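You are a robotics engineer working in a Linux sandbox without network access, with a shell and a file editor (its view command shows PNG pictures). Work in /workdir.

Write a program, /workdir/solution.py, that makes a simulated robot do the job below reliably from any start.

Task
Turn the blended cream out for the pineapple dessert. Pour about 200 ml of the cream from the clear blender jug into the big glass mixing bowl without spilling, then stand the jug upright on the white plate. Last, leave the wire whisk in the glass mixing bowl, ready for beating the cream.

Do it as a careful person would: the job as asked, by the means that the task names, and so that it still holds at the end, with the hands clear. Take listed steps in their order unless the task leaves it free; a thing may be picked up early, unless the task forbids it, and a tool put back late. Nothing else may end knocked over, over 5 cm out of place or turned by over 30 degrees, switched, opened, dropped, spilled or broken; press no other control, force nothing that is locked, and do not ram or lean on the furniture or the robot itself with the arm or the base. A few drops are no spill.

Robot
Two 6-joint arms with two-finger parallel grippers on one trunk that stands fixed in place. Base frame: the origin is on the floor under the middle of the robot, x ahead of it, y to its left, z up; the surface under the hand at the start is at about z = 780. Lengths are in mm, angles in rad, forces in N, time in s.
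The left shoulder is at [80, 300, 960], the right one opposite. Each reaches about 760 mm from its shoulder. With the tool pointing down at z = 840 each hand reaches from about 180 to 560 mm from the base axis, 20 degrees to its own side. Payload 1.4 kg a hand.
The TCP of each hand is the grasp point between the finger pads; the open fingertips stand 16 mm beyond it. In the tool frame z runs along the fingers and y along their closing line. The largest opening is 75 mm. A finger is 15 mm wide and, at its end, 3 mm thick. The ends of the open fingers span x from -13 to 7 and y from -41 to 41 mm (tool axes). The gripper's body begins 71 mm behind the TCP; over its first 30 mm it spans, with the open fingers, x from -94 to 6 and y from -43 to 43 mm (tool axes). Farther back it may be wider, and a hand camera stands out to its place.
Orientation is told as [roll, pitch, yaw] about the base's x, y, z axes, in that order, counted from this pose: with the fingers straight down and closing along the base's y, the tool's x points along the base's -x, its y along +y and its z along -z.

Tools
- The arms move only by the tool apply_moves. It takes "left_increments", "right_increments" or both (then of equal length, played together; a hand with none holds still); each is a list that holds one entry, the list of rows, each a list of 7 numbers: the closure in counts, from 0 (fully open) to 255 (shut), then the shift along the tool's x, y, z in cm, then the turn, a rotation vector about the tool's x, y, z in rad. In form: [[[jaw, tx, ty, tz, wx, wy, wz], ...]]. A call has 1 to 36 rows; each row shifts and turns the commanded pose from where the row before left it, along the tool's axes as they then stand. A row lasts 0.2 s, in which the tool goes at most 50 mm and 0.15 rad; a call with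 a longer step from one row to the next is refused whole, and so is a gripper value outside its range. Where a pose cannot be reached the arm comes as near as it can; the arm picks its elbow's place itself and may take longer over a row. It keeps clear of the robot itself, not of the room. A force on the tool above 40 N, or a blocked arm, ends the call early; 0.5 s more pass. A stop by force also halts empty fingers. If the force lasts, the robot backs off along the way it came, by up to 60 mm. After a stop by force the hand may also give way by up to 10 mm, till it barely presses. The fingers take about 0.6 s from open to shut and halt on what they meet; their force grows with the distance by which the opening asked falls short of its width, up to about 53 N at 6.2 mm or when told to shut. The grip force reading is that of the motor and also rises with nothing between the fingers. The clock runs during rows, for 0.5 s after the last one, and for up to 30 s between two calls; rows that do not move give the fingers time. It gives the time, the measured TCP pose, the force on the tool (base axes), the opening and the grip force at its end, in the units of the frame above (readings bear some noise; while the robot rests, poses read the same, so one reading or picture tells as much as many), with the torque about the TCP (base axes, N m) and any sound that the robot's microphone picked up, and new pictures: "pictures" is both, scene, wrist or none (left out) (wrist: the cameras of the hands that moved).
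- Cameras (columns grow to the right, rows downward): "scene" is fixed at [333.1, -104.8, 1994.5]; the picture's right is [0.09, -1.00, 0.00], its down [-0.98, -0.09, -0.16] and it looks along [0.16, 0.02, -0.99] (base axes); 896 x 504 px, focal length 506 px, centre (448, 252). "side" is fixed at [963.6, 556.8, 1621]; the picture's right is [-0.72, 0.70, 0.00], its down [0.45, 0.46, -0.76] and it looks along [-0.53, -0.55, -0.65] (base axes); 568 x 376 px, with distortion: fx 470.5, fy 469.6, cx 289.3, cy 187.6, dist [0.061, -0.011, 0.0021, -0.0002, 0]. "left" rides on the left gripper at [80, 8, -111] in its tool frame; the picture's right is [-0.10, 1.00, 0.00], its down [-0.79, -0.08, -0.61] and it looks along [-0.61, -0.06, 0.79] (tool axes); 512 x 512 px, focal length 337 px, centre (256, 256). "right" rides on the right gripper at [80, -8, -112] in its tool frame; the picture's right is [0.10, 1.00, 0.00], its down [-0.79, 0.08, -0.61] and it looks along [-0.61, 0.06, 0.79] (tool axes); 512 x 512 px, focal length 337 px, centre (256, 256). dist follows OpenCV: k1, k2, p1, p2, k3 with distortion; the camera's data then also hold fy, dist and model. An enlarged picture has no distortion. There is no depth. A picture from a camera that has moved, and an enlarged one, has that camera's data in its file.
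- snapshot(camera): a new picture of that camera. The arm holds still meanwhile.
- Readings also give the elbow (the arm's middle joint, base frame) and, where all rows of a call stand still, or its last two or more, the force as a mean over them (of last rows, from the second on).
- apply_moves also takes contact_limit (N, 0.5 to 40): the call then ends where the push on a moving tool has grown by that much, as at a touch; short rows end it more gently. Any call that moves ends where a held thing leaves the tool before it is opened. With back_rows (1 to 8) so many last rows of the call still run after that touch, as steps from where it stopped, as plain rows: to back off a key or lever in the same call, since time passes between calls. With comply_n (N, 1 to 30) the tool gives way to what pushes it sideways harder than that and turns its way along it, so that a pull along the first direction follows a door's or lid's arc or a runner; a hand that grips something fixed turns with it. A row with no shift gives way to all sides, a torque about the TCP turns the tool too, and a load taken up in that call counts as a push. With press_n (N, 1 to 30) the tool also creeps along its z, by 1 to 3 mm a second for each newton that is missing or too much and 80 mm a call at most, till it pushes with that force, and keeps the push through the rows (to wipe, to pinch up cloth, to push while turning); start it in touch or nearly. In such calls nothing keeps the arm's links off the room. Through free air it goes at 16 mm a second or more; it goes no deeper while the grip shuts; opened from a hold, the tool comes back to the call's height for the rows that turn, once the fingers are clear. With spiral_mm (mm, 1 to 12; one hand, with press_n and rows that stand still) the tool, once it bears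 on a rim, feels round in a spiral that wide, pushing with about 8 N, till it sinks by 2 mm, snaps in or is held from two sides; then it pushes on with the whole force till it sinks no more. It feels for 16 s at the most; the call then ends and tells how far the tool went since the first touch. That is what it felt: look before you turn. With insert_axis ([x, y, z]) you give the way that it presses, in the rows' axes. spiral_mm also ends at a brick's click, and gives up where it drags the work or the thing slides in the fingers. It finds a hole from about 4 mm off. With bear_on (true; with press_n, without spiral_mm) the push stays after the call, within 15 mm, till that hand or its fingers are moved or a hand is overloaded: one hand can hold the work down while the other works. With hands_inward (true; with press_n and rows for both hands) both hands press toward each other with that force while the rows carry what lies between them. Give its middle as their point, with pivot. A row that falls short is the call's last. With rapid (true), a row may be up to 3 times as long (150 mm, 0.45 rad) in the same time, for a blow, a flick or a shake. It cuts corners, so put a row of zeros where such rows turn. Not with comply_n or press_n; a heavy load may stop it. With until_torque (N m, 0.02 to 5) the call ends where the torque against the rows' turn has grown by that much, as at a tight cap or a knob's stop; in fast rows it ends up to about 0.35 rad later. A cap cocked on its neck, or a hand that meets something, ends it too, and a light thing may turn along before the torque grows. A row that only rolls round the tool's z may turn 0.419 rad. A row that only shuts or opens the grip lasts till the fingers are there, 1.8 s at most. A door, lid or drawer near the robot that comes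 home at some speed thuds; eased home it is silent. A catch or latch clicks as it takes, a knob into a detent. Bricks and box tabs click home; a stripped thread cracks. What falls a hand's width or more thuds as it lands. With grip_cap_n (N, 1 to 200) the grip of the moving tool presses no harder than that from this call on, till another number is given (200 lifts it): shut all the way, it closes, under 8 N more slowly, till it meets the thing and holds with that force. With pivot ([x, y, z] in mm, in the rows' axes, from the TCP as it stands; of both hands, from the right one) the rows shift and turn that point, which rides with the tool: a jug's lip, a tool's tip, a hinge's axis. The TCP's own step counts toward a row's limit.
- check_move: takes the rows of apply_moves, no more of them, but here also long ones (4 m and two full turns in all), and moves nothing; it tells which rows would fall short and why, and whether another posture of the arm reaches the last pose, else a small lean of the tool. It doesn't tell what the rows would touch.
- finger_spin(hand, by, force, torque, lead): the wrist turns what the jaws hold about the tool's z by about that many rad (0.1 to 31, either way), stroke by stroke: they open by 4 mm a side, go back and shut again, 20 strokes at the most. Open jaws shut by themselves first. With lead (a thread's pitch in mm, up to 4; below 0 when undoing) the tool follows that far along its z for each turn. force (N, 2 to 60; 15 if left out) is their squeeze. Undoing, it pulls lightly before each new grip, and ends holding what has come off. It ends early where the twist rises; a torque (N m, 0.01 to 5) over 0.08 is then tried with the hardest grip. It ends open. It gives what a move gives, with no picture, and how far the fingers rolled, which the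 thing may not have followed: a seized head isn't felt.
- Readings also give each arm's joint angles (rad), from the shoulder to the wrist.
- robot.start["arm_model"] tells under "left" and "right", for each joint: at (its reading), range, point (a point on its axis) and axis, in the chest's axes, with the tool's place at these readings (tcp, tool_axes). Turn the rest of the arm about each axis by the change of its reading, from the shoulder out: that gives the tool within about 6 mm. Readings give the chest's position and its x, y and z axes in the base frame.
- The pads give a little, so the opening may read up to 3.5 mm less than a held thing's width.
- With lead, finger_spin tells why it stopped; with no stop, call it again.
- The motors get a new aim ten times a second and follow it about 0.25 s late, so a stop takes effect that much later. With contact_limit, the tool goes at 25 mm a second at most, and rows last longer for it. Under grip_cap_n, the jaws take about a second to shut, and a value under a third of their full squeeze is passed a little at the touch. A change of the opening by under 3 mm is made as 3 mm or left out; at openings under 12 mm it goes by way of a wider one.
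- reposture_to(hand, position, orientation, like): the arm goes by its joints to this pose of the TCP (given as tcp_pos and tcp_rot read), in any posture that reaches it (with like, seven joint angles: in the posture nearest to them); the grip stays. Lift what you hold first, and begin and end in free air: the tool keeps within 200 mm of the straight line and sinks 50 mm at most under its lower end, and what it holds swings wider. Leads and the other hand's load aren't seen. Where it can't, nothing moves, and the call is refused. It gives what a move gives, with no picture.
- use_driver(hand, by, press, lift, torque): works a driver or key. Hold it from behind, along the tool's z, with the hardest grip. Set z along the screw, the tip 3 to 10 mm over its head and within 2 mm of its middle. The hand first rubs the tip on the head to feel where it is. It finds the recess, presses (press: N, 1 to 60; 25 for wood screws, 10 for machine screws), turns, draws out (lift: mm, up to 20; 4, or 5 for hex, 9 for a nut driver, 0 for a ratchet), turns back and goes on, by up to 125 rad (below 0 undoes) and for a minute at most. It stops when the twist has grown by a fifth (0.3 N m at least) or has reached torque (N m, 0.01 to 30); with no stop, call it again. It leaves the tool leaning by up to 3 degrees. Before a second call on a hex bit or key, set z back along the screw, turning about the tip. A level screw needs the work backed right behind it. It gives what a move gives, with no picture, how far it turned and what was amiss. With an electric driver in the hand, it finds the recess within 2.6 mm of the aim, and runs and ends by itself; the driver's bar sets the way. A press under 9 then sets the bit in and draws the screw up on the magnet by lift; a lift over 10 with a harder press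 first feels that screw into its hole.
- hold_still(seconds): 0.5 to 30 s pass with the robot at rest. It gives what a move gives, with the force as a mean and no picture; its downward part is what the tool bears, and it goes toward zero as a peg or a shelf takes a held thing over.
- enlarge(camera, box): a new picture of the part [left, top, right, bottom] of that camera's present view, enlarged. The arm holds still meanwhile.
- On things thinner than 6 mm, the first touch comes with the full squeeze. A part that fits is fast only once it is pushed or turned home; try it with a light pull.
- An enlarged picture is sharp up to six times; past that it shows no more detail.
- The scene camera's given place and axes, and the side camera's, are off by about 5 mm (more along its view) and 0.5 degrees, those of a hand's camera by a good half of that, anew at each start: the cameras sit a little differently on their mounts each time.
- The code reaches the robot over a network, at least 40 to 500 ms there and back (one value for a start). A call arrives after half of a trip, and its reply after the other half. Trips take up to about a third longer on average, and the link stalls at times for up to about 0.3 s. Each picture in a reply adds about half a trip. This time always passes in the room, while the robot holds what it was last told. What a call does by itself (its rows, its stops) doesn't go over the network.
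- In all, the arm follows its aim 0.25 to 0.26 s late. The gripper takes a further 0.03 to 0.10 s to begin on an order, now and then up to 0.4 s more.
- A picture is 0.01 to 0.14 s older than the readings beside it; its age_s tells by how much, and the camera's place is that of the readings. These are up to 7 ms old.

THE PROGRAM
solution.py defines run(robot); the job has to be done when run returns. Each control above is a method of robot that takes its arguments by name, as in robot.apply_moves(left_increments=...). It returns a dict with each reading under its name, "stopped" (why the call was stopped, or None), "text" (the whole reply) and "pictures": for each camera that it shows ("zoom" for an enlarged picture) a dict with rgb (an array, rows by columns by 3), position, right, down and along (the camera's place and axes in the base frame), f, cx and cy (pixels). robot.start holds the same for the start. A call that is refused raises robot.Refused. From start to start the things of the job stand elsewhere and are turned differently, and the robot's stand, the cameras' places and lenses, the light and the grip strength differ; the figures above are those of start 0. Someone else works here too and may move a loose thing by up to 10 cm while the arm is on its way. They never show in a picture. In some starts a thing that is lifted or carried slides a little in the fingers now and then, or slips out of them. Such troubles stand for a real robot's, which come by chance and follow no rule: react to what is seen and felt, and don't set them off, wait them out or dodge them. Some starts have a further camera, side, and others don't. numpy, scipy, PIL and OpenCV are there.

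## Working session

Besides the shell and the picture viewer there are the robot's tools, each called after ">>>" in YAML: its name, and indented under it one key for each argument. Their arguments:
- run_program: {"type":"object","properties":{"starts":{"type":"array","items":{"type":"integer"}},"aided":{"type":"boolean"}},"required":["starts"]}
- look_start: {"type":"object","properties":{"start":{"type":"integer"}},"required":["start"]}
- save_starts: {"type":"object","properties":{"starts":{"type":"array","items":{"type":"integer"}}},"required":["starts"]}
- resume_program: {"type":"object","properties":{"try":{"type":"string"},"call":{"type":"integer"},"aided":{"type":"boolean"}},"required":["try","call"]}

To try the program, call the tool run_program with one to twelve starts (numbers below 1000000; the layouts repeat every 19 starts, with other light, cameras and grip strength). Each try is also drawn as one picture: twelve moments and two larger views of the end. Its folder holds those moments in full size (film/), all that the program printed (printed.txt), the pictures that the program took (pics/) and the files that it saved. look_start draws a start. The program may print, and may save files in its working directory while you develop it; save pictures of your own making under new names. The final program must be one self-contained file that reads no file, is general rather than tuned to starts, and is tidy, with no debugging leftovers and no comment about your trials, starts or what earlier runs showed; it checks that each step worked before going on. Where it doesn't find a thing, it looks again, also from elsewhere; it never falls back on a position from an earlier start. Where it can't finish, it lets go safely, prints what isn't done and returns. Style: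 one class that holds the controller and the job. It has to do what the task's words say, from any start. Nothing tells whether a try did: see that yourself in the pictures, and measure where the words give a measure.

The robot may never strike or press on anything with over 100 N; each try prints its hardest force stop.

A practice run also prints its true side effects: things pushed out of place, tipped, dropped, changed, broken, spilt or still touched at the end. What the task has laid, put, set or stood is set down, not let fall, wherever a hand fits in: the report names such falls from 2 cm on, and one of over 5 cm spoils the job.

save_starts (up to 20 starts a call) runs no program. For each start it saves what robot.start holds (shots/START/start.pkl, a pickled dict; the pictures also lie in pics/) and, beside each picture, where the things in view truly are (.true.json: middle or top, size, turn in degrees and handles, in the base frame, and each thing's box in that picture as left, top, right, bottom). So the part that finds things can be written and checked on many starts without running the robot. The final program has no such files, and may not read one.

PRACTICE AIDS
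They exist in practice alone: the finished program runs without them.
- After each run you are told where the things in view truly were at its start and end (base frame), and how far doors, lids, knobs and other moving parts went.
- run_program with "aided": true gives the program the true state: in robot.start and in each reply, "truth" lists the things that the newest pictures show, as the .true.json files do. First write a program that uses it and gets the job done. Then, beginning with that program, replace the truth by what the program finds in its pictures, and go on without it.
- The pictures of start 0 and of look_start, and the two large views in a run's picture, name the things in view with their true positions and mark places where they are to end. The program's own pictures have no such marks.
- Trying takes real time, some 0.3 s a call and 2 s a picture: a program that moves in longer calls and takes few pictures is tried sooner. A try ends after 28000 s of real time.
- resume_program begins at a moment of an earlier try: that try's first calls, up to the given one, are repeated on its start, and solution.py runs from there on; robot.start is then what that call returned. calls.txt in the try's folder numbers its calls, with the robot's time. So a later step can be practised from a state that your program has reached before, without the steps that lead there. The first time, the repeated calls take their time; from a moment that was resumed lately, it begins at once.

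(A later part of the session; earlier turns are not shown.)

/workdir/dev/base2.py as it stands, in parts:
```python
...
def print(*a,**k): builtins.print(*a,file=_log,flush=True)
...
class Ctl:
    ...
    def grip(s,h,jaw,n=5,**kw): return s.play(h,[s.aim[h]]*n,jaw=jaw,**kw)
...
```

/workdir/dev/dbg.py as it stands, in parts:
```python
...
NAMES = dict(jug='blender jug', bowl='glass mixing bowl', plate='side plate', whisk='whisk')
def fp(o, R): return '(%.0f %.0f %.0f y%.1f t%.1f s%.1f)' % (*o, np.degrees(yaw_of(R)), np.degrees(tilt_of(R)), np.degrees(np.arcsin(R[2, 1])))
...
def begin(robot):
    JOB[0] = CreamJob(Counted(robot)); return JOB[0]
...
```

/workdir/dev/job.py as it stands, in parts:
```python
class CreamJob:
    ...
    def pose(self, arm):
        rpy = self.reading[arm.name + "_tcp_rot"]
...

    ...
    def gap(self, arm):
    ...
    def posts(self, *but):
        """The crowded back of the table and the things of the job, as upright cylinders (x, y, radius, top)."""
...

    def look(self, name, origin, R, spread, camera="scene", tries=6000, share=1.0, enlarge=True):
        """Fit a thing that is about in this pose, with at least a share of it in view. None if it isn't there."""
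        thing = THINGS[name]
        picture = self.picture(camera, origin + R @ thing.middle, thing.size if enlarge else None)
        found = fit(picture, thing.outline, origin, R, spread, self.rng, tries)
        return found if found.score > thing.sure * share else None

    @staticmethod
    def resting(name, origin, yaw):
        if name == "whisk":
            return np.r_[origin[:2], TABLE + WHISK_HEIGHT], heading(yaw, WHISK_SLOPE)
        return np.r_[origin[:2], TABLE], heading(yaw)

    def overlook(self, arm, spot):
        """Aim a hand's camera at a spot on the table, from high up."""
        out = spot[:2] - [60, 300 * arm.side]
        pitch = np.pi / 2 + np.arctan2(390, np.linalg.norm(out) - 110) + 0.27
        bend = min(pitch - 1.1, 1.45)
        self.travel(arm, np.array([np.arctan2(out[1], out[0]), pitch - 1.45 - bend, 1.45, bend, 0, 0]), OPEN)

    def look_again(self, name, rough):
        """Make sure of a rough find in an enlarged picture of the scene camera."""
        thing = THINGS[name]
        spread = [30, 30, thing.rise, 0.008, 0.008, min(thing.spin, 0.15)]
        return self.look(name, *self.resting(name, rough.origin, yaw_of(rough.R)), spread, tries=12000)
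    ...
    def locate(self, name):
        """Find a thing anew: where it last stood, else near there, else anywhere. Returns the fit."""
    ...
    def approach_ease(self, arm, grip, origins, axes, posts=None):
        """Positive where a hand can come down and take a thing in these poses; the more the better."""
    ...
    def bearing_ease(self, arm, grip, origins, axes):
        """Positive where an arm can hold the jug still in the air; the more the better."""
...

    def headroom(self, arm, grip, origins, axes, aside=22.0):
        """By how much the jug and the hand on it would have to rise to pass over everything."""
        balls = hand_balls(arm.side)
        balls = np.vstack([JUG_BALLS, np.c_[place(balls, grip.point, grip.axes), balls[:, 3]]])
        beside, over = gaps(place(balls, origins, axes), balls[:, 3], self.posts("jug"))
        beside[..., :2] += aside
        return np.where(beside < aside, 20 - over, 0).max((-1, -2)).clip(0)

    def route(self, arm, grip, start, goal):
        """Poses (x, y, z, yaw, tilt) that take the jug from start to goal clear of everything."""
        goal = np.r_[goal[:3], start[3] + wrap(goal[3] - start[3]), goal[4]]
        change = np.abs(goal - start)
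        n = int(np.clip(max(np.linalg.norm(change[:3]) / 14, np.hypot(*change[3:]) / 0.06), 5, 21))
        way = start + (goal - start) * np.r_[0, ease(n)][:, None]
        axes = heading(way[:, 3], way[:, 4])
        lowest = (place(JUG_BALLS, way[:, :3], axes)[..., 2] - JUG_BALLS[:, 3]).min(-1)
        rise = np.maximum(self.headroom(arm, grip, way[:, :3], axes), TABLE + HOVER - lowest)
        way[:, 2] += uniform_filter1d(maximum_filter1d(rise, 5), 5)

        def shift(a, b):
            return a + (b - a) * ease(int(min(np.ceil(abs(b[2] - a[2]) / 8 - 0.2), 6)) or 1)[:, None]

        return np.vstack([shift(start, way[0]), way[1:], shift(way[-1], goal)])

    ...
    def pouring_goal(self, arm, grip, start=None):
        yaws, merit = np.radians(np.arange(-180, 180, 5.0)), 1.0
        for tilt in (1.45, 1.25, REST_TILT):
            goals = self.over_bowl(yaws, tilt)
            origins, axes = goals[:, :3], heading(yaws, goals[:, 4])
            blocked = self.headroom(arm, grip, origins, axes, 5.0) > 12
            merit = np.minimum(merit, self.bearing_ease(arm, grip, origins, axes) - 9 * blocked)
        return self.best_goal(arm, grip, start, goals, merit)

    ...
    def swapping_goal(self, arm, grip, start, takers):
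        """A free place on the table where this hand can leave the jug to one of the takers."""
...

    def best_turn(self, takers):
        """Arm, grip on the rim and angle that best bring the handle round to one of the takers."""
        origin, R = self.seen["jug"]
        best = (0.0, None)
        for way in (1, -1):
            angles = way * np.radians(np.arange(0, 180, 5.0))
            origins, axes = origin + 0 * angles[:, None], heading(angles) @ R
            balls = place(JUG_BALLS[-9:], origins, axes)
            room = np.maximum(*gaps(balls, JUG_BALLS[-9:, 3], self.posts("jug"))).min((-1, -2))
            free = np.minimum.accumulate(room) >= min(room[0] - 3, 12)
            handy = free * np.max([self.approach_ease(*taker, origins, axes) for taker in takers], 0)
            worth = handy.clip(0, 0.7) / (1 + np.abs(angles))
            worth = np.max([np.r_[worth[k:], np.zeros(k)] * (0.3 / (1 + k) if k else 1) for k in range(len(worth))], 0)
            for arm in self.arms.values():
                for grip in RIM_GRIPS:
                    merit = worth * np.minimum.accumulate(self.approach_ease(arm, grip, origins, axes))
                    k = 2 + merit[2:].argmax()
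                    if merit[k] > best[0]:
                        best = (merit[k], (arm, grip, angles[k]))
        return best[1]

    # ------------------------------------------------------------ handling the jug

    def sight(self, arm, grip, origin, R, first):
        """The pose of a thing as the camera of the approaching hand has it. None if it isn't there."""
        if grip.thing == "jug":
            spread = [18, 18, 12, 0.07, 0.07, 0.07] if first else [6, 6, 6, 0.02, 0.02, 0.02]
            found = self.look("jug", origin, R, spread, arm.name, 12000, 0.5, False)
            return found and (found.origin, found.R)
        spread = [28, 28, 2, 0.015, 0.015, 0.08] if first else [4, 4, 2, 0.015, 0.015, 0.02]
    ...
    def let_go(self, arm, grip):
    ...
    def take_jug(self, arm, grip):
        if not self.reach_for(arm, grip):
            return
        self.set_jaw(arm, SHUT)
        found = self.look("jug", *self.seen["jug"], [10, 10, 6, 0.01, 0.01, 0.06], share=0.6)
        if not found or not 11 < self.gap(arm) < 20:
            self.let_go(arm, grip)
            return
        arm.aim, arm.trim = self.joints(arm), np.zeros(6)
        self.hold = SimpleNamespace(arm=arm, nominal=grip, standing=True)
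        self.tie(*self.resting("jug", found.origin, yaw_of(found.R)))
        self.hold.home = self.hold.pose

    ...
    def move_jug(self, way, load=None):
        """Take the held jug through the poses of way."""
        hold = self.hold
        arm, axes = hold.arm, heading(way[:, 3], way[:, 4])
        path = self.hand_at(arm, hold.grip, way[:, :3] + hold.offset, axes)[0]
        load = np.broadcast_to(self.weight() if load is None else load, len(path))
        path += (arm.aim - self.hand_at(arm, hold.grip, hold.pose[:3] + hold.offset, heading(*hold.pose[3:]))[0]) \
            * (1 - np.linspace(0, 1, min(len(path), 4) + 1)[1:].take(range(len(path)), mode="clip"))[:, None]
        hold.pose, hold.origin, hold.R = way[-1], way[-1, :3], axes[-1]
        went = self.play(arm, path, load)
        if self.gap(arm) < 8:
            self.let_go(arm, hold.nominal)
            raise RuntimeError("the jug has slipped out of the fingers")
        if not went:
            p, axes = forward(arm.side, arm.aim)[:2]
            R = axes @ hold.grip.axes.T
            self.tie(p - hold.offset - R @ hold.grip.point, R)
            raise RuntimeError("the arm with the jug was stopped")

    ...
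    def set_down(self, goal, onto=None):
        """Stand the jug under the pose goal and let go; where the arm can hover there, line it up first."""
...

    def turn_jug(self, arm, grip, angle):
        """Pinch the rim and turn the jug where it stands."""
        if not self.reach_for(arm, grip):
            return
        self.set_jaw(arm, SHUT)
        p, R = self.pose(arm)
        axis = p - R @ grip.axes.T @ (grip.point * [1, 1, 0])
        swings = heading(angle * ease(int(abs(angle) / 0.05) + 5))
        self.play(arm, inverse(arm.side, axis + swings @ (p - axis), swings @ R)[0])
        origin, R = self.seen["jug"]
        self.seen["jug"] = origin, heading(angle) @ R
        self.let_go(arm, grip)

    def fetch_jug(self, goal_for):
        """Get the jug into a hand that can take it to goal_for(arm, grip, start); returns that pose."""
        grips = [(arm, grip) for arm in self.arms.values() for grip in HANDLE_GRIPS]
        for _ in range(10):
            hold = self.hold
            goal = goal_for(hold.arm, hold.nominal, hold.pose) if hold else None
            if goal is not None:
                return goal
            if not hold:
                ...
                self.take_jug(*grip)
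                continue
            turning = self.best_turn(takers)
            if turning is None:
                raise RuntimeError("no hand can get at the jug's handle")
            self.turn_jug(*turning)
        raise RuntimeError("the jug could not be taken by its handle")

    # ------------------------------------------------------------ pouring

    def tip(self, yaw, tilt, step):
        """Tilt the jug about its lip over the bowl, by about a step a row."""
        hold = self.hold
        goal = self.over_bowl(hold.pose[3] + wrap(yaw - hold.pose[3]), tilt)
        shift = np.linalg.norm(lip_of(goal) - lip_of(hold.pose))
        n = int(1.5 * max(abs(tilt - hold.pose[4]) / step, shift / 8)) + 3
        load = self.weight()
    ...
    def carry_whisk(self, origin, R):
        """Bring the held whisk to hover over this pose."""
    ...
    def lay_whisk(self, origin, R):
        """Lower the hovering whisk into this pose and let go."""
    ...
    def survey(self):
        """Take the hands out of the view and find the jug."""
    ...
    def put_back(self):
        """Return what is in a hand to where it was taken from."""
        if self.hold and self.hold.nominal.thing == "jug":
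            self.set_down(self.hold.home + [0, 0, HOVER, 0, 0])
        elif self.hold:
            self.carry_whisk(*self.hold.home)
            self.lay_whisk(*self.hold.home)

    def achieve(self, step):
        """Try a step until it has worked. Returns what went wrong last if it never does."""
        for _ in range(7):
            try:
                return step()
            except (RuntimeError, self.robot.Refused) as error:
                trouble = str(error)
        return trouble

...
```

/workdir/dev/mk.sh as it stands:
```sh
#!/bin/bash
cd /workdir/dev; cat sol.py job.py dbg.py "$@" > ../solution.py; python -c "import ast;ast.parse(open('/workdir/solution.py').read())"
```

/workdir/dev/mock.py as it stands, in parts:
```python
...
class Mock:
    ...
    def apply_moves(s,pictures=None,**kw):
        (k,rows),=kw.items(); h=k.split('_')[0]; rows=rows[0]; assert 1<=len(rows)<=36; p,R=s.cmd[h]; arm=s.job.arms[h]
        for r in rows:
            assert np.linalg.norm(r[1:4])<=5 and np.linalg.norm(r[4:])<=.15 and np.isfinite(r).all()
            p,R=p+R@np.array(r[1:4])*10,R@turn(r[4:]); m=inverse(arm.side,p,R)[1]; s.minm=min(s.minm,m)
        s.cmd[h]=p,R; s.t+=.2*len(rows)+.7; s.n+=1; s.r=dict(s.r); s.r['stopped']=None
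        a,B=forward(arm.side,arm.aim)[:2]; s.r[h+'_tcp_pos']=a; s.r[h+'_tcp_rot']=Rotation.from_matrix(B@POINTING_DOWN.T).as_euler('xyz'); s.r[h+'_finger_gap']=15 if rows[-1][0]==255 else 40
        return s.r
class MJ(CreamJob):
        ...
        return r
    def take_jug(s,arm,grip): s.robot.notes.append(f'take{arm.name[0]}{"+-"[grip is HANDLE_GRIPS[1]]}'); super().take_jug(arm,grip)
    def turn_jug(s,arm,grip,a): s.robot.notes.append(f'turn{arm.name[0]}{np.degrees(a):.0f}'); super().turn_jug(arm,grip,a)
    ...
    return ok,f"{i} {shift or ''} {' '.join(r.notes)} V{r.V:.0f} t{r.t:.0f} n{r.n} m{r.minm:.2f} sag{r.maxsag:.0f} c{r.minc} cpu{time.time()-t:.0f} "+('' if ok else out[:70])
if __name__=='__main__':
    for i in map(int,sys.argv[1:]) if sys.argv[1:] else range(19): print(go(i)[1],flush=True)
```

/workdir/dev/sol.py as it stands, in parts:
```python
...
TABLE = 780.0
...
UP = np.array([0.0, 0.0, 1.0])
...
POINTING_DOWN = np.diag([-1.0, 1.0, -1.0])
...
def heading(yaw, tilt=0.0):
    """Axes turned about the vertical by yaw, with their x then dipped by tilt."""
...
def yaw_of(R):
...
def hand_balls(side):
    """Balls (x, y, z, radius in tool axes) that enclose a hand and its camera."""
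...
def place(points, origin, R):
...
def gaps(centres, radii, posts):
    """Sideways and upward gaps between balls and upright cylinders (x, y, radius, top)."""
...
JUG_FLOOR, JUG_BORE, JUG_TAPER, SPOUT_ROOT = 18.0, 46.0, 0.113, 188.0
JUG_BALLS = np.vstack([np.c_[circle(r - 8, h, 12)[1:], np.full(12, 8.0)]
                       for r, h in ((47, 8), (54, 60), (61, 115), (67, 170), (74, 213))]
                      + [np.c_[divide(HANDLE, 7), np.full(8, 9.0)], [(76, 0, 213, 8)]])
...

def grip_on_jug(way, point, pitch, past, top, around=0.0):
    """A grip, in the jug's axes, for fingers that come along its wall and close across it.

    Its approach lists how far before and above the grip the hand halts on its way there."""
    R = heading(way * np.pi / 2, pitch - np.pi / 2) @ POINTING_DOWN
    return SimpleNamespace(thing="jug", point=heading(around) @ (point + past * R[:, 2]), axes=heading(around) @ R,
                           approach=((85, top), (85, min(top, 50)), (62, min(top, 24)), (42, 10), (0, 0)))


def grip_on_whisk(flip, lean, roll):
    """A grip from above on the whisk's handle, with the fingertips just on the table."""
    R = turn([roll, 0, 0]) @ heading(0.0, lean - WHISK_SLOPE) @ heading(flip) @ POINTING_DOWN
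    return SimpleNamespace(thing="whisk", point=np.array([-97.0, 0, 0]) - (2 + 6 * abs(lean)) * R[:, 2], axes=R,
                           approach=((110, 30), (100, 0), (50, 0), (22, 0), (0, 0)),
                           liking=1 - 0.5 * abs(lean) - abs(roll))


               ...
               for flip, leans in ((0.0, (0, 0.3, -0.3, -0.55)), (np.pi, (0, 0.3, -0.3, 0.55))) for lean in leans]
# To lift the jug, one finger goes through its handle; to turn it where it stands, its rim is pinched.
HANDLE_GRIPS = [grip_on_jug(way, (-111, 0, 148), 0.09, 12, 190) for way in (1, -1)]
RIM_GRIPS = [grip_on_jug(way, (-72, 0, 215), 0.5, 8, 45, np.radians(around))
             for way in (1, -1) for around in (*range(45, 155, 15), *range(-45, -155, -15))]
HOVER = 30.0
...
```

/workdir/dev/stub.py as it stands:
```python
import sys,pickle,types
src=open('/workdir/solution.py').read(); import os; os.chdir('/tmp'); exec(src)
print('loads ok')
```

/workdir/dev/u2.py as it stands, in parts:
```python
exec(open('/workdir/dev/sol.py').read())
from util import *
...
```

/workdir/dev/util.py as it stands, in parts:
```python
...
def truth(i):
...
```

View /workdir/runs/030_start30/film.png

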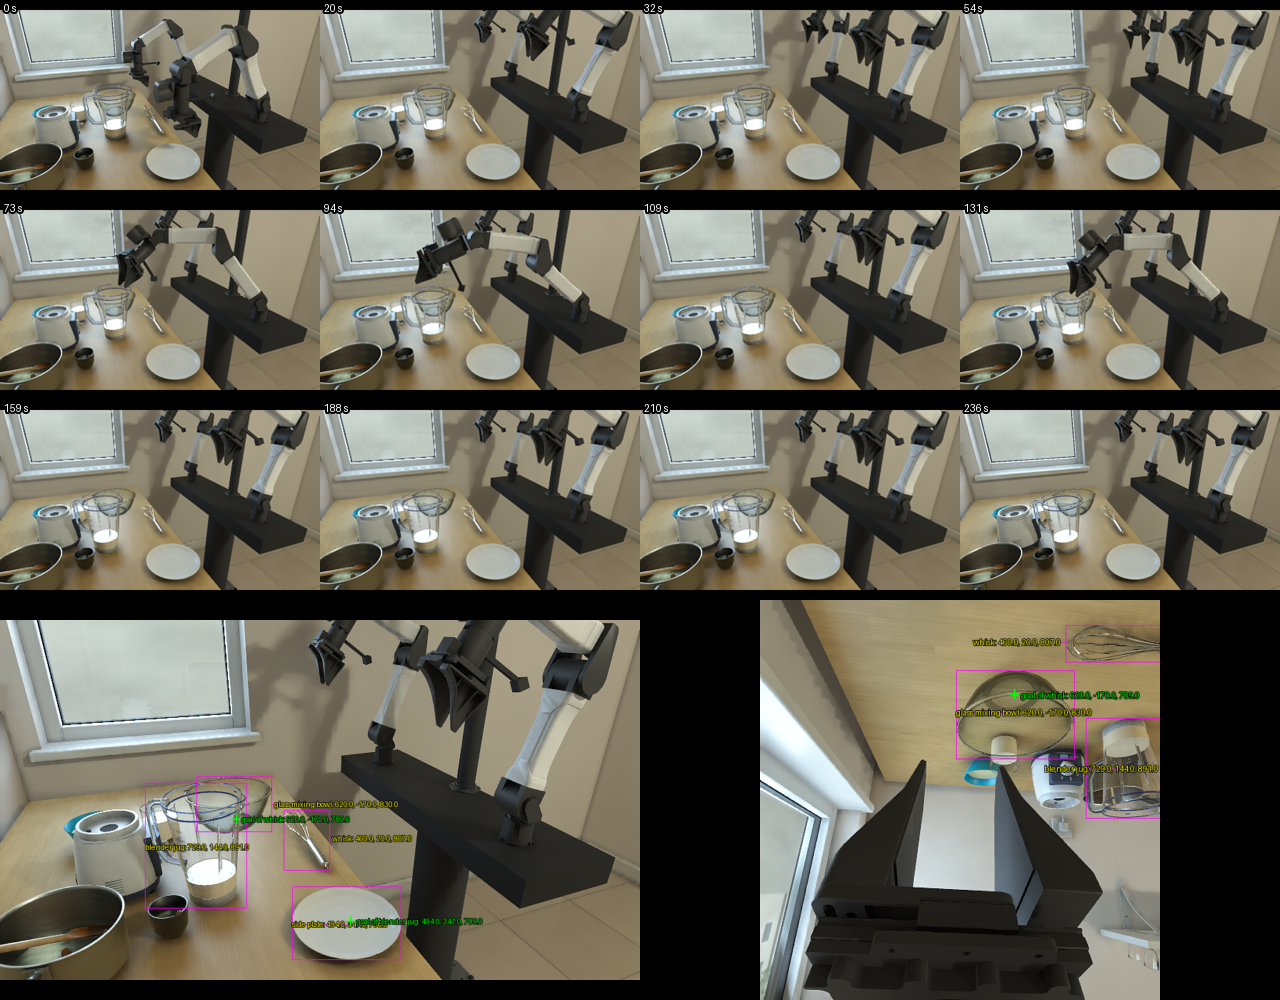

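```bash
cd /workdir/dev; cp sol.py sol_030.py; cp job.py job_030.py; cat > t8.py <<'EOF'
exec(open('mock.py').read().split("if __name__")[0])
for i in map(int,sys.argv[1:]):
    r=Mock(i); j=MJ(r); r.job=j; j.survey()
    for n in NAMES: j.locate(n)
    o,R=j.seen['jug']; start=np.r_[o,yaw_of(R),0]
    print(i,fp(o,R),{n:j.seen[n][0][:2].round() for n in NAMES}, {k:(v['centre'],v.get('size')) for k,v in truth(i).items() if 'base' in k or 'blender'==k})
    grips=[(a,g) for a in j.arms.values() for g in HANDLE_GRIPS]
    takers=[g for g in grips if j.pouring_goal(*g) is not None]
    print(' takers',[(a.name,g is HANDLE_GRIPS[1]) for a,g in takers])
    for a in j.arms.values():
        for k,g in enumerate(RIM_GRIPS):
            e=j.approach_ease(a,g,o,R)
            if e>0:
                t=time.time(); goal=j.swapping_goal(a,g,start,takers)
                print('  ',a.name,k,'ease %.2f bear %.2f'%(e,j.bearing_ease(a,g,o+HOVER*UP,R)),None if goal is None else (goal[:2],np.degrees(goal[3]).round(),'bear %.2f'%j.bearing_ease(a,g,goal[:3],heading(goal[3])),'taker %.2f'%max(j.approach_ease(*t,goal[:3]-HOVER*UP,heading(goal[3])) for t in takers)),'%.1fs'%(time.time()-t))
EOF
python t8.py 7 11; python mock.py | cut -c1-150
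```

```text
7 (630 -1 780 y-175.0 t-0.0 s0.0) {'jug': array([630.,  -1.]), 'bowl': array([ 629., -253.]), 'plate': array([629., 239.]), 'whisk': array([445., -45.])} {}
 takers [('right', False), ('right', True)]
   left 0 ease 0.37 bear -0.87 None 0.5s
   left 1 ease 1.00 bear -1.36 None 0.4s
   left 2 ease 1.00 bear -1.53 (array([575.,  75.]), np.float64(140.0), 'bear 0.24', 'taker 0.16') 0.4s
   left 3 ease 1.00 bear -1.34 (array([575.,  50.]), np.float64(120.0), 'bear 0.12', 'taker 1.00') 0.4s
   left 4 ease 1.00 bear -0.80 (array([575.,  50.]), np.float64(110.0), 'bear 0.14', 'taker 1.00') 0.4s
   left 29 ease 1.00 bear -1.20 (array([575.,  50.]), np.float64(130.0), 'bear -0.16', 'taker 0.43') 0.4s
   left 30 ease 1.00 bear -1.50 (array([575.,  75.]), np.float64(140.0), 'bear 0.23', 'taker 0.16') 0.4s
   left 31 ease 1.00 bear -1.46 None 0.4s
   right 4 ease 1.00 bear -1.04 None 0.3s
   right 5 ease 1.00 bear -1.44 None 0.3s
   right 6 ease 1.00 bear -1.52 None 0.3s
   right 7 ease 1.00 bear -1.23 None 0.3s
   right 25 ease 1.00 bear -1.07 None 0.4s
   right 26 ease 1.00 bear -1.46 None 0.3s
   right 27 ease 1.00 bear -1.52 None 0.4s
   right 28 ease 1.00 bear -1.21 (array([550., -25.]), np.float64(-100.0), 'bear 0.41', 'taker 0.01') 0.4s
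11 (661 72 780 y175.0 t-0.0 s0.0) {'jug': array([661.,  72.]), 'bowl': array([ 620., -170.]), 'plate': array([494., 347.]), 'whisk': array([460.,  20.])} {}
 takers [('right', False), ('right', True)]
   left 1 ease 0.14 bear -0.94 None 0.4s
   left 2 ease 1.00 bear -1.31 (array([575., 175.]), np.float64(140.0), 'bear 0.71', 'taker 0.53') 0.4s
   left 3 ease 1.00 bear -1.54 (array([575., 150.]), np.float64(130.0), 'bear 0.48', 'taker 0.72') 0.4s
   left 4 ease 1.00 bear -1.40 (array([600., 175.]), np.float64(120.0), 'bear 0.34', 'taker 1.00') 0.4s
   left 5 ease 1.00 bear -0.90 (array([600., 175.]), np.float64(110.0), 'bear 0.19', 'taker 1.00') 0.4s
   left 28 ease 1.00 bear -1.26 (array([600., 150.]), np.float64(120.0), 'bear 0.17', 'taker 0.95') 0.4s
   left 29 ease 1.00 bear -1.53 (array([575., 175.]), np.float64(140.0), 'bear 0.17', 'taker 0.53') 0.4s
   left 30 ease 1.00 bear -1.43 (array([550., 175.]), np.float64(150.0), 'bear 0.48', 'taker 0.42') 0.4s
   left 31 ease 1.00 bear -0.97 None 0.4s
0  taker+ down(500,-100,-100) takel+ down(468,302,-119) whiskr5y108 V72 t267 n80 m0.09 sag41 c(73, 'park') cpu1 
1  taker+ down(494,236,20) whiskr2y82 V72 t216 n64 m0.09 sag68 c(65, 'carry_whisk') cpu1 
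2  takel- down!(650,25,80) taker- down(650,0,59) takel- down(570,210,100) whiskr7y-124 V72 t311 n95 m0.04 sag66 c(48, 'park') cpu2 
3  takel- down(575,50,90) taker- down(575,25,70) takel- down(533,309,105) whiskr5y102 V72 t318 n95 m0.09 sag67 c(73, 'park') cpu2 
4  taker- down(482,248,80) whiskr5y114 V72 t217 n65 m0.02 sag65 c(57, 'carry_whisk') cpu1 
5  taker+ down(550,-25,-90) takel+ down(457,320,-105) whiskr5y118 V72 t267 n80 m0.09 sag48 c(81, 'park') cpu1 
6  taker+ down(481,249,25) whiskr5y130 V72 t215 n64 m0.09 sag65 c(46, 'carry_whisk') cpu1 
7  turnl-55 turnl-35 taker- down(575,0,70) takel- down(629,239,119) whiskr2y87 V72 t340 n107 m0.09 sag65 c(46, 'carry_whisk') cpu2 
8  taker+ down(575,100,-80) takel+ down(502,357,-105) whiskr2y97 V72 t266 n79 m0.09 sag61 c(30, 'carry_whisk') cpu1 
9  taker- down(575,-100,59) takel- down(518,316,105) whiskl9y-120 whiskr15y122 V72 t323 n101 m0.09 sag60 c(31, 'carry_whisk') cpu3 
10  takel+ down(459,363,-105) whiskr5y128 V72 t216 n65 m0.09 sag56 c(68, 'carry_whisk') cpu0 
11  turnl-55 turnl-35 taker- down(600,125,70) takel- down(494,347,105) whiskr7y-108 V72 t340 n108 m0.09 sag68 c(44, 'park') cpu2 
12  taker+ down(600,-100,-100) takel+ down(588,282,-119) whiskr7y108 V72 t268 n80 m0.09 sag49 c(41, 'park') cpu1 
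13  taker- down(442,204,170) whiskr5y118 V72 t218 n65 m0.09 sag59 c(70, 'carry_whisk') cpu0 
14  taker- down(600,0,70) takel- down(556,293,110) whiskr18y-90 V72 t268 n80 m0.05 sag69 c(19, 'carry_whisk') cpu1 
15  taker- down(525,150,80) takel- down(461,344,105) whiskr5y124 V72 t266 n80 m0.06 sag67 c(89, 'park') cpu1 
16  takel+ down!(575,25,-70) taker+ down(575,25,-70) takel+ down(571,275,-119) whiskr7y-108 V72 t309 n93 m0.09 sag66 c(44, 'park') cpu2 
17  takel+ down!(600,-100,-110) taker+ down(600,-100,-110) takel+ down(482,307,-119) whiskr2y-102 V72 t312 n94 m0.09 sag44 c(62, 'carry_whisk') cpu2 
18  taker+ down(550,0,-70) takel+ down(485,338,-105) whiskr5y118 V72 t267 n80 m0.09 sag62 c(81, 'park') cpu1 
```

```bash
cd /workdir/dev; python - <<'EOF'
import re
s=open('sol.py').read(); j=open('job.py').read()
def rep(t,a,b):
    assert t.count(a)==1,(t.count(a),a); return t.replace(a,b)
s=rep(s,'def grip_on_jug(way, point, pitch, past, top, around=0.0):','def grip_on_jug(way, point, width, pitch, past, top, around=0.0):')
s=rep(s,'''    return SimpleNamespace(thing="jug", point=heading(around) @ (point + past * R[:, 2]), axes=heading(around) @ R,
                           approach=((85, top), (85, min(top, 50)), (62, min(top, 24)), (42, 10), (0, 0)))''',
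'''    return SimpleNamespace(thing="jug", point=heading(around) @ (point + past * R[:, 2]), axes=heading(around) @ R,
                           approach=((85, top), (85, min(top, 50)), (62, min(top, 24)), (42, 10), (0, 0)), width=width)''')
s=rep(s,'''# To lift the jug, one finger goes through its handle; to turn it where it stands, its rim is pinched.
HANDLE_GRIPS = [grip_on_jug(way, (-111, 0, 148), 0.09, 12, 190) for way in (1, -1)]
RIM_GRIPS = [grip_on_jug(way, (-72, 0, 215), 0.5, 8, 45, np.radians(around))''',
'''# One finger goes through the jug's handle; where that is out of reach, the jug is first moved by its rim.
HANDLE_GRIPS = [grip_on_jug(way, (-111, 0, 148), 15.5, 0.09, 12, 190) for way in (1, -1)]
RIM_GRIPS = [grip_on_jug(way, (-72, 0, 212), 9.5, 0.5, 8, 45, np.radians(around))''')
a=j.index('    def best_turn('); b=j.index('    # ------------------------------------------------------------ handling the jug')
j=j[:a]+j[b:]
a=j.index('    def turn_jug('); b=j.index('    def fetch_jug(')
j=j[:a]+j[b:]
j=rep(j,'if not found or not 11 < self.gap(arm) < 20:','if not found or abs(self.gap(arm) - grip.width) > 4.5:')
j=rep(j,'if self.gap(arm) < 8:','if self.gap(arm) < hold.nominal.width / 2:')
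a=j.index('    def fetch_jug('); b=j.index('    # ------------------------------------------------------------ pouring')
j=j[:a]+'''    def choose_grip(self, goal_for, takers):
        """Arm and grip for the standing jug: one that reaches the goal, else one that can pass the jug on."""
        origin, R = self.seen["jug"]
        start = np.r_[origin, yaw_of(R), 0]

        def handy(grips):
            options = [(self.approach_ease(arm, grip, origin, R), self.bearing_ease(arm, grip, origin, R), arm, grip)
                       for arm in self.arms.values() for grip in grips]
            return [option[2:] for option in sorted(options, key=lambda o: -2 * o[0] - o[1]) if option[0] > 0]

        for option in handy(HANDLE_GRIPS):
            if goal_for(*option, start) is not None:
                return option
        for option in handy(HANDLE_GRIPS) + handy(RIM_GRIPS):
            if self.swapping_goal(*option, start, takers) is not None:
                return option
        raise RuntimeError("no hand can get at the jug")

    def fetch_jug(self, goal_for):
        """Get the jug into a hand that can take it to goal_for(arm, grip, start); returns that pose."""
        for _ in range(8):
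            hold = self.hold
            if hold and any(hold.nominal is grip for grip in HANDLE_GRIPS):
                goal = goal_for(hold.arm, hold.nominal, hold.pose)
                if goal is not None:
                    return goal
            if not hold:
                for name in ("jug", "bowl", "plate"):
                    self.locate(name)
                with suppress(RuntimeError):
                    self.locate("whisk")
            takers = [(arm, grip) for arm in self.arms.values() for grip in HANDLE_GRIPS
                      if goal_for(arm, grip) is not None]
            if not takers:
                raise RuntimeError("no arm can bring the jug to where it is needed")
            if not hold:
                self.take_jug(*self.choose_grip(goal_for, takers))
                continue
            goal = self.swapping_goal(hold.arm, hold.nominal, hold.pose, takers)
            if goal is None:
                raise RuntimeError("there is no place to pass the jug on")
            self.set_down(goal)
        raise RuntimeError("the jug could not be taken by its handle")

'''+j[b:]
open('sol.py','w').write(s); open('job.py','w').write(j)
m=open('mock.py').read()
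m=m.replace("s.r[h+'_finger_gap']=15 if","s.r[h+'_finger_gap']=getattr(s,'width',15) if")
m=m.replace('''def take_jug(s,arm,grip): s.robot.notes.append(f'take{arm.name[0]}{"+-"[grip is HANDLE_GRIPS[1]]}'); super().take_jug(arm,grip)''','''def take_jug(s,arm,grip): s.robot.notes.append(f'take{arm.name[0]}'+("+-"[grip is HANDLE_GRIPS[1]] if grip.width>12 else 'RIM')); s.robot.width=grip.width; super().take_jug(arm,grip)
    def take_whisk(s): s.robot.width=18; super().take_whisk()''')
m=re.sub(r"    def turn_jug.*\n","",m)
open('mock.py','w').write(m)
EOF
python mock.py | cut -c1-150
cat > e18.py <<'EOF'
VERBOSE=True
@guarded
def run(robot):
    j=begin(robot); j.survey(); j.volume=260; j.fetch_jug(j.pouring_goal); j.put_back()
EOF
./mk.sh e18.py; python stub.py
```

```text
0  taker+ down(500,-100,-100) takel+ down(468,302,-119) whiskr5y108 V72 t267 n80 m0.09 sag41 c(73, 'park') cpu1 
1  taker+ down(494,236,20) whiskr2y82 V72 t216 n64 m0.09 sag68 c(65, 'carry_whisk') cpu0 
2  takel- down!(650,25,80) taker- down(650,0,59) takel- down(570,210,100) whiskr7y-124 V72 t311 n95 m0.04 sag66 c(48, 'park') cpu2 
3  takel- down(575,50,90) taker- down(575,25,70) takel- down(533,309,105) whiskr5y102 V72 t318 n95 m0.09 sag67 c(73, 'park') cpu2 
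4  taker- down(482,248,80) whiskr5y114 V72 t217 n65 m0.02 sag65 c(57, 'carry_whisk') cpu0 
5  taker+ down(550,-25,-90) takel+ down(457,320,-105) whiskr5y118 V72 t267 n80 m0.09 sag48 c(81, 'park') cpu1 
6  taker+ down(481,249,25) whiskr5y130 V72 t215 n64 m0.09 sag65 c(46, 'carry_whisk') cpu0 
7  takelRIM down(575,50,110) taker- down(575,0,70) takel- down(629,239,119) whiskr2y87 V72 t311 n94 m0.09 sag67 c(46, 'carry_whisk') cpu2 
8  taker+ down(575,100,-80) takel+ down(502,357,-105) whiskr2y97 V72 t266 n79 m0.09 sag61 c(30, 'carry_whisk') cpu1 
9  taker- down(575,-100,59) takel- down(518,316,105) whiskl9y-120 whiskr15y122 V72 t323 n101 m0.09 sag60 c(31, 'carry_whisk') cpu3 
10  takel+ down(459,363,-105) whiskr5y128 V72 t216 n65 m0.09 sag56 c(68, 'carry_whisk') cpu0 
11  takelRIM down(600,175,110) taker- down(600,125,70) takel- down(494,347,105) whiskr7y-108 V72 t311 n95 m0.09 sag68 c(44, 'park') cpu2 
12  taker+ down(600,-100,-100) takel+ down(588,282,-119) whiskr7y108 V72 t268 n80 m0.09 sag49 c(41, 'park') cpu1 
13  taker- down(442,204,170) whiskr5y118 V72 t218 n65 m0.09 sag59 c(70, 'carry_whisk') cpu0 
14  taker- down(600,0,70) takel- down(556,293,110) whiskr18y-90 V72 t268 n80 m0.05 sag69 c(19, 'carry_whisk') cpu1 
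15  taker- down(525,150,80) takel- down(461,344,105) whiskr5y124 V72 t266 n80 m0.06 sag67 c(89, 'park') cpu1 
16  takel+ down!(575,25,-70) taker+ down(575,25,-70) takel+ down(571,275,-119) whiskr7y-108 V72 t309 n93 m0.09 sag66 c(44, 'park') cpu2 
17  takel+ down!(600,-100,-110) taker+ down(600,-100,-110) takel+ down(482,307,-119) whiskr2y-102 V72 t312 n94 m0.09 sag44 c(62, 'carry_whisk') cpu2 
18  taker+ down(550,0,-70) takel+ down(485,338,-105) whiskr5y118 V72 t267 n80 m0.09 sag62 c(81, 'park') cpu1 
loads ok
```

>>> run_program:
  starts: [30,7]
  aided: true

```text
start 30: the program ran to its end; ended at 64 s after 27 calls; force stops 0; side effects: jug is still touched; picture: runs/031_start30/film.png
truly, at the start (base frame, mm): blender jug middle [680.0, 70.0, 891.0], turned 175.0 degrees; glass mixing bowl middle [620.0, -170.0, 830.0], turned -90.0 degrees; side plate middle [494.0, 347.0, 790.0], turned -74.0 degrees; whisk middle [460.0, 20.0, 807.0], turned -90.0 degrees; teaspoon middle [792.0, 274.0, 834.0], turned -75.0 degrees; small black cup middle [798.0, 245.0, 808.0], turned -90.0 degrees; drinking glass middle [808.0, -140.0, 826.0], turned -90.0 degrees; filler cap middle [765.0, 550.0, 801.0], turned -70.0 degrees
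truly, at the end (base frame, mm): blender jug middle [686.0, 65.0, 892.0], turned 180.0 degrees; glass mixing bowl middle [620.0, -170.0, 830.0], turned -90.0 degrees; side plate middle [494.0, 347.0, 790.0], turned -74.0 degrees; whisk middle [460.0, 20.0, 807.0], turned -90.0 degrees; blender speed dial middle [807.0, 59.0, 857.0], turned to 0.0 degrees (shut 0.0, open 135.0); pulse button middle [813.0, 54.0, 818.0], slid to -0.0 (shut 0.0, open 3.0); teaspoon middle [792.0, 274.0, 834.0], turned -75.0 degrees; small black cup middle [798.0, 245.0, 808.0], turned -90.0 degrees; blender base middle [895.0, 59.0, 857.0], turned -90.0 degrees; jug safety pin middle [933.0, 59.0, 919.0], slid to -0.0 (shut 0.0, open 5.0); pineapple piece middle [910.0, 293.0, 815.0], turned 48.0 degrees; drinking glass middle [808.0, -140.0, 826.0], turned -90.0 degrees; pineapple piece middle [932.0, 265.0, 799.0], turned 39.0 degrees; pineapple piece middle [941.0, 306.0, 823.0], turned 39.0 degrees; pineapple piece middle [963.0, 259.0, 797.0], turned 111.0 degrees; steel saucepan middle [968.0, 356.0, 840.0], turned 82.0 degrees
truly, parts that move: blender speed dial turns from 0 (shut) to 135 (open) degrees: 0 at the start, 0 to 0 on the way, 0 at the end; pulse button slides from 0 (shut) to 3 (open) mm: -0 at the start, -0 to -0 on the way, -0 at the end; jug safety pin slides from 0 (shut) to 5 (open) mm: -0 at the start, -0 to -0 on the way, -0 at the end
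EXC

start 7: the program ran to its end; ended at 64 s after 27 calls; force stops 0; side effects: jug is still touched; picture: runs/031_start7/film.png
truly, at the start (base frame, mm): blender jug middle [649.0, 1.0, 891.0], turned -175.0 degrees; glass mixing bowl middle [629.0, -253.0, 830.0], turned 1.0 degrees; side plate middle [629.0, 239.0, 790.0], turned -169.0 degrees; whisk middle [445.0, -45.0, 807.0], turned 83.0 degrees; teaspoon middle [792.0, 224.0, 834.0], turned -75.0 degrees; small black cup middle [798.0, 195.0, 808.0], turned -90.0 degrees; filler cap middle [765.0, 500.0, 801.0], turned -70.0 degrees; blender lid middle [765.0, 500.0, 792.0], turned -70.0 degrees; drinking glass middle [808.0, -190.0, 826.0], turned -90.0 degrees
truly, at the end (base frame, mm): blender jug middle [657.0, -4.0, 892.0], turned -170.0 degrees; glass mixing bowl middle [629.0, -253.0, 830.0], turned 1.0 degrees; side plate middle [629.0, 239.0, 790.0], turned -169.0 degrees; whisk middle [445.0, -45.0, 807.0], turned 83.0 degrees; blender speed dial middle [807.0, 9.0, 857.0], turned to 0.0 degrees (shut 0.0, open 135.0); pulse button middle [813.0, 4.0, 818.0], slid to -0.0 (shut 0.0, open 3.0); teaspoon middle [792.0, 224.0, 834.0], turned -75.0 degrees; small black cup middle [798.0, 195.0, 808.0], turned -90.0 degrees; blender base middle [895.0, 9.0, 857.0], turned -90.0 degrees; jug safety pin middle [933.0, 9.0, 919.0], slid to -0.0 (shut 0.0, open 5.0); drinking glass middle [808.0, -190.0, 826.0], turned -90.0 degrees; pineapple piece middle [910.0, 243.0, 815.0], turned 48.0 degrees; pineapple piece middle [926.0, 242.0, 806.0], turned -31.0 degrees; pineapple piece middle [930.0, 249.0, 814.0], turned -24.0 degrees; pineapple piece middle [917.0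, 268.0, 814.0], turned 66.0 degrees; pineapple piece middle [941.0, 256.0, 823.0], turned 39.0 degrees
truly, parts that move: blender speed dial turns from 0 (shut) to 135 (open) degrees: 0 at the start, 0 to 0 on the way, 0 at the end; pulse button slides from 0 (shut) to 3 (open) mm: -0 at the start, -0 to -0 on the way, -0 at the end; jug safety pin slides from 0 (shut) to 5 (open) mm: -0 at the start, -0 to -0 on the way, -0 at the end
EXC
```

```bash
cd /workdir/runs; tail -22 031_start30/log.txt | cut -c1-190
```

```text
      [22] left at [ 593.  110. 1045.] err [ 0. -1. -4.] [0.4 0.6 0.1] lag 4 gap 40.0 F [-0.8, 0.3, 0.0]
      [23] fit jug f337 (676 58 797 y174.1 t4.0 s2.1) 0.290 d [ 5. -5.  3.] [-0.2 -0.3  0.6]
      [24] left at [ 604.  123. 1035.] err [-0.  1.  6.] [-0.3 -0.8  0.1] lag 3 gap 40.0 F [0.8, -0.8, 1.8]
      [25] left at [ 637.  137. 1003.] err [-2.  1.  3.] [-0.   0.   0.2] lag 5 gap 40.0 F [-6.7, 3.1, -1.2]
      reach_for -> True
    [26] left at [ 642.  126. 1010.] err [  3. -10.  10.] [-2.6 -2.  -1.1] lag 15 gap 6.8 F [-3.5, 1.0, 0.2]
    [27] fit jug f1336 (672 65 780 y177.1 t-1.9 s-1.4) 0.377 d [-3.  3. -0.] [-1.4 -1.9  3. ]
  !! RAISED there is no place to pass the jug on
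Traceback (most recent call last):
  File "solution.py", line 1281, in run
    try: f(robot)
         ~^^^^^^^
  File "solution.py", line 1294, in run
    j=begin(robot); j.survey(); j.volume=260; j.fetch_jug(j.pouring_goal); j.put_back()
                                              ~~~~~~~~~~~^^^^^^^^^^^^^^^^
  File "solution.py", line 1242, in g
    try: r = f(self, *a, **k)
             ~^^^^^^^^^^^^^^^
  File "solution.py", line 949, in fetch_jug
    raise RuntimeError("there is no place to pass the jug on")
RuntimeError: there is no place to pass the jug on
```

```bash
cd /workdir/dev; cat > ed.py <<'EOF'
def rep(path,a,b):
    t=open(path).read(); assert t.count(a)==1,(t.count(a),a); open(path,'w').write(t.replace(a,b))
def between(path,a,b,new):
    t=open(path).read(); i=t.index(a); k=t.index(b,i+1); open(path,'w').write(t[:i]+new+t[k:])
S,J='/workdir/dev/sol.py','/workdir/dev/job.py'
EOF
python - <<'EOF'
from ed import *
between(S,'def grip_on_jug(','def grip_on_whisk(','''def grip_on_jug(way, point, width, slant, pitch, past, top, around=0.0):
    """A grip, in the jug's axes, for fingers that come along its wall and close across it.

    Its approach lists how far before and above the grip the hand halts on its way there."""
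    R = heading(0.0, -slant) @ heading(way * np.pi / 2, pitch - np.pi / 2) @ POINTING_DOWN
    return SimpleNamespace(thing="jug", point=heading(around) @ (point + past * R[:, 2]), axes=heading(around) @ R,
                           approach=((85, top), (85, min(top, 50)), (62, min(top, 24)), (42, 10), (0, 0)), width=width)


''')
rep(S,'(-111, 0, 148), 15.5, 0.09,','(-111, 0, 148), 15.5, 0.0, 0.09,')
rep(S,'(-72, 0, 212), 9.5, 0.5,','(-71, 0, 212), 8.0, JUG_TAPER, 0.5,')
between(J,'    def headroom(','    def route(','''    @staticmethod
    def headroom(arm, grip, origins, axes, posts, aside):
        """By how much the jug and the hand on it would have to rise to pass over everything."""
        balls = hand_balls(arm.side)
        balls = np.vstack([JUG_BALLS, np.c_[place(balls, grip.point, grip.axes), balls[:, 3]]])
        beside, over = gaps(place(balls, origins, axes), balls[:, 3], posts)
        beside[..., :2] += aside
        return np.where(beside < aside, 20 - over, 0).max((-1, -2)).clip(0)

''')
rep(J,'''        lowest = (place(JUG_BALLS, way[:, :3], axes)[..., 2] - JUG_BALLS[:, 3]).min(-1)
        rise = np.maximum(self.headroom(arm, grip, way[:, :3], axes), TABLE + HOVER - lowest)
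''','''        balls, posts = place(JUG_BALLS, way[:, :3], axes), self.posts("jug")
        posts[:2, 0] = np.maximum(posts[:2, 0], posts[:2, 2] + balls[0, :, 0].max() + 12)  # as far as it reaches now
        rise = np.maximum(self.headroom(arm, grip, way[:, :3], axes, posts, 22.0),
                          TABLE + HOVER - (balls[..., 2] - JUG_BALLS[:, 3]).min(-1))
''')
rep(J,'self.headroom(arm, grip, origins, axes, 5.0)','self.headroom(arm, grip, origins, axes, self.posts("jug"), 5.0)')
rep(J,'''            if goal is None:
                raise RuntimeError("there is no place to pass the jug on")''','''            if goal is None:
                self.put_back()
                raise RuntimeError("there is no place to pass the jug on")''')
between(J,'        if self.hold and self.hold.nominal.thing == "jug":\n            self.set_down(self.hold.home','    def achieve(','''        hold = self.hold
        if hold and hold.standing:
            self.let_go(hold.arm, hold.nominal)
        elif hold and hold.nominal.thing == "jug":
            self.set_down(hold.home + [0, 0, HOVER, 0, 0])
        elif hold:
            self.carry_whisk(*hold.home)
            self.lay_whisk(*hold.home)

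''')
EOF
python t8.py 7 11 | grep -v None; python mock.py | cut -c1-150;./mk.sh e18.py; python stub.py
```

```text
7 (630 -1 780 y-175.0 t-0.0 s0.0) {'jug': array([630.,  -1.]), 'bowl': array([ 629., -253.]), 'plate': array([629., 239.]), 'whisk': array([445., -45.])} {}
 takers [('right', False), ('right', True)]
   left 2 ease 1.00 bear -1.62 (array([575.,  75.]), np.float64(140.0), 'bear 0.38', 'taker 0.16') 0.3s
   left 3 ease 1.00 bear -1.55 (array([575.,  50.]), np.float64(130.0), 'bear 0.09', 'taker 0.43') 0.3s
   left 4 ease 1.00 bear -1.10 (array([575.,  25.]), np.float64(110.0), 'bear 0.14', 'taker 1.00') 0.3s
   left 29 ease 1.00 bear -1.12 (array([575.,  50.]), np.float64(120.0), 'bear 0.04', 'taker 1.00') 0.3s
   left 30 ease 1.00 bear -1.54 (array([575.,  75.]), np.float64(140.0), 'bear -0.05', 'taker 0.16') 0.3s
   right 4 ease 0.92 bear -0.93 (array([550., -25.]), np.float64(-100.0), 'bear 0.19', 'taker 0.01') 0.3s
   right 25 ease 1.00 bear -0.96 (array([575.,  50.]), np.float64(130.0), 'bear -0.62', 'taker 0.43') 0.3s
   right 28 ease 1.00 bear -1.45 (array([550., -50.]), np.float64(-110.0), 'bear 0.37', 'taker 0.01') 0.3s
   right 29 ease 1.00 bear -0.89 (array([600., -25.]), np.float64(-100.0), 'bear -0.41', 'taker 0.16') 0.3s
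11 (661 72 780 y175.0 t-0.0 s0.0) {'jug': array([661.,  72.]), 'bowl': array([ 620., -170.]), 'plate': array([494., 347.]), 'whisk': array([460.,  20.])} {}
 takers [('right', False), ('right', True)]
   left 2 ease 1.00 bear -1.26 (array([550., 175.]), np.float64(150.0), 'bear 0.69', 'taker 0.42') 0.3s
   left 3 ease 1.00 bear -1.60 (array([575., 150.]), np.float64(130.0), 'bear 0.60', 'taker 0.72') 0.3s
   left 4 ease 1.00 bear -1.59 (array([600., 175.]), np.float64(120.0), 'bear 0.46', 'taker 1.00') 0.3s
   left 5 ease 1.00 bear -1.19 (array([600., 175.]), np.float64(110.0), 'bear 0.33', 'taker 1.00') 0.3s
   left 28 ease 1.00 bear -1.20 (array([600., 175.]), np.float64(120.0), 'bear 0.05', 'taker 1.00') 0.3s
   left 29 ease 1.00 bear -1.58 (array([575., 150.]), np.float64(130.0), 'bear 0.21', 'taker 0.72') 0.3s
   left 30 ease 1.00 bear -1.62 (array([550., 175.]), np.float64(150.0), 'bear 0.21', 'taker 0.42') 0.4s
0  taker+ down(500,-100,-100) takel+ down(468,302,-119) whiskr5y108 V72 t267 n80 m0.09 sag41 c(73, 'park') cpu1 
1  taker+ down(494,236,20) whiskr2y82 V72 t216 n64 m0.09 sag68 c(65, 'carry_whisk') cpu0 
2  takel- down!(650,25,80) taker- down(650,0,59) takel- down(570,210,100) whiskr7y-124 V72 t311 n95 m0.04 sag66 c(48, 'park') cpu2 
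3  takel- down(575,50,90) taker- down(575,25,70) takel- down(533,309,105) whiskr5y102 V72 t318 n95 m0.09 sag67 c(73, 'park') cpu2 
4  taker- down(482,248,80) whiskr5y114 V72 t217 n65 m0.02 sag65 c(57, 'carry_whisk') cpu0 
5  taker+ down(550,-25,-90) takel+ down(457,320,-105) whiskr5y118 V72 t267 n80 m0.09 sag48 c(81, 'park') cpu1 
6  taker+ down(481,249,25) whiskr5y130 V72 t215 n64 m0.09 sag65 c(46, 'carry_whisk') cpu0 
7  takerRIM down!(600,-25,-100) taker+ down(600,25,-90) takel+ down(629,239,-130) whiskr2y87 V72 t308 n94 m0.03 sag56 c(46, 'carry_whisk') cpu2 
8  taker+ down(575,100,-80) takel+ down(502,357,-105) whiskr2y97 V72 t266 n79 m0.09 sag61 c(30, 'carry_whisk') cpu1 
9  taker- down(575,-100,59) takel- down(518,316,105) whiskl9y-120 whiskr15y122 V72 t323 n101 m0.09 sag60 c(31, 'carry_whisk') cpu3 
10  takel+ down(459,363,-105) whiskr5y128 V72 t216 n65 m0.09 sag56 c(68, 'carry_whisk') cpu0 
11  takelRIM down(600,175,110) taker- down(600,125,70) takel- down(494,347,105) whiskr7y-108 V72 t310 n95 m0.09 sag68 c(44, 'park') cpu2 
12  taker+ down(600,-100,-100) takel+ down(588,282,-119) whiskr7y108 V72 t267 n80 m0.09 sag49 c(41, 'park') cpu1 
13  taker- down(442,204,170) whiskr5y118 V72 t218 n65 m0.09 sag59 c(70, 'carry_whisk') cpu0 
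14  taker- down(600,0,70) takel- down(556,293,110) whiskr18y-90 V72 t268 n80 m0.06 sag69 c(19, 'carry_whisk') cpu1 
15  taker- down(525,150,80) takel- down(461,344,105) whiskr5y124 V72 t266 n80 m0.06 sag67 c(89, 'park') cpu1 
16  takel+ down!(575,25,-70) taker+ down(575,25,-70) takel+ down(571,275,-119) whiskr7y-108 V72 t308 n93 m0.09 sag66 c(44, 'park') cpu2 
17  takel+ down!(600,-100,-110) taker+ down(600,-100,-110) takel+ down(482,307,-119) whiskr2y-102 V72 t312 n94 m0.09 sag44 c(62, 'carry_whisk') cpu2 
18  taker+ down(550,0,-70) takel+ down(485,338,-105) whiskr5y118 V72 t267 n80 m0.09 sag62 c(81, 'park') cpu1 
loads ok
```

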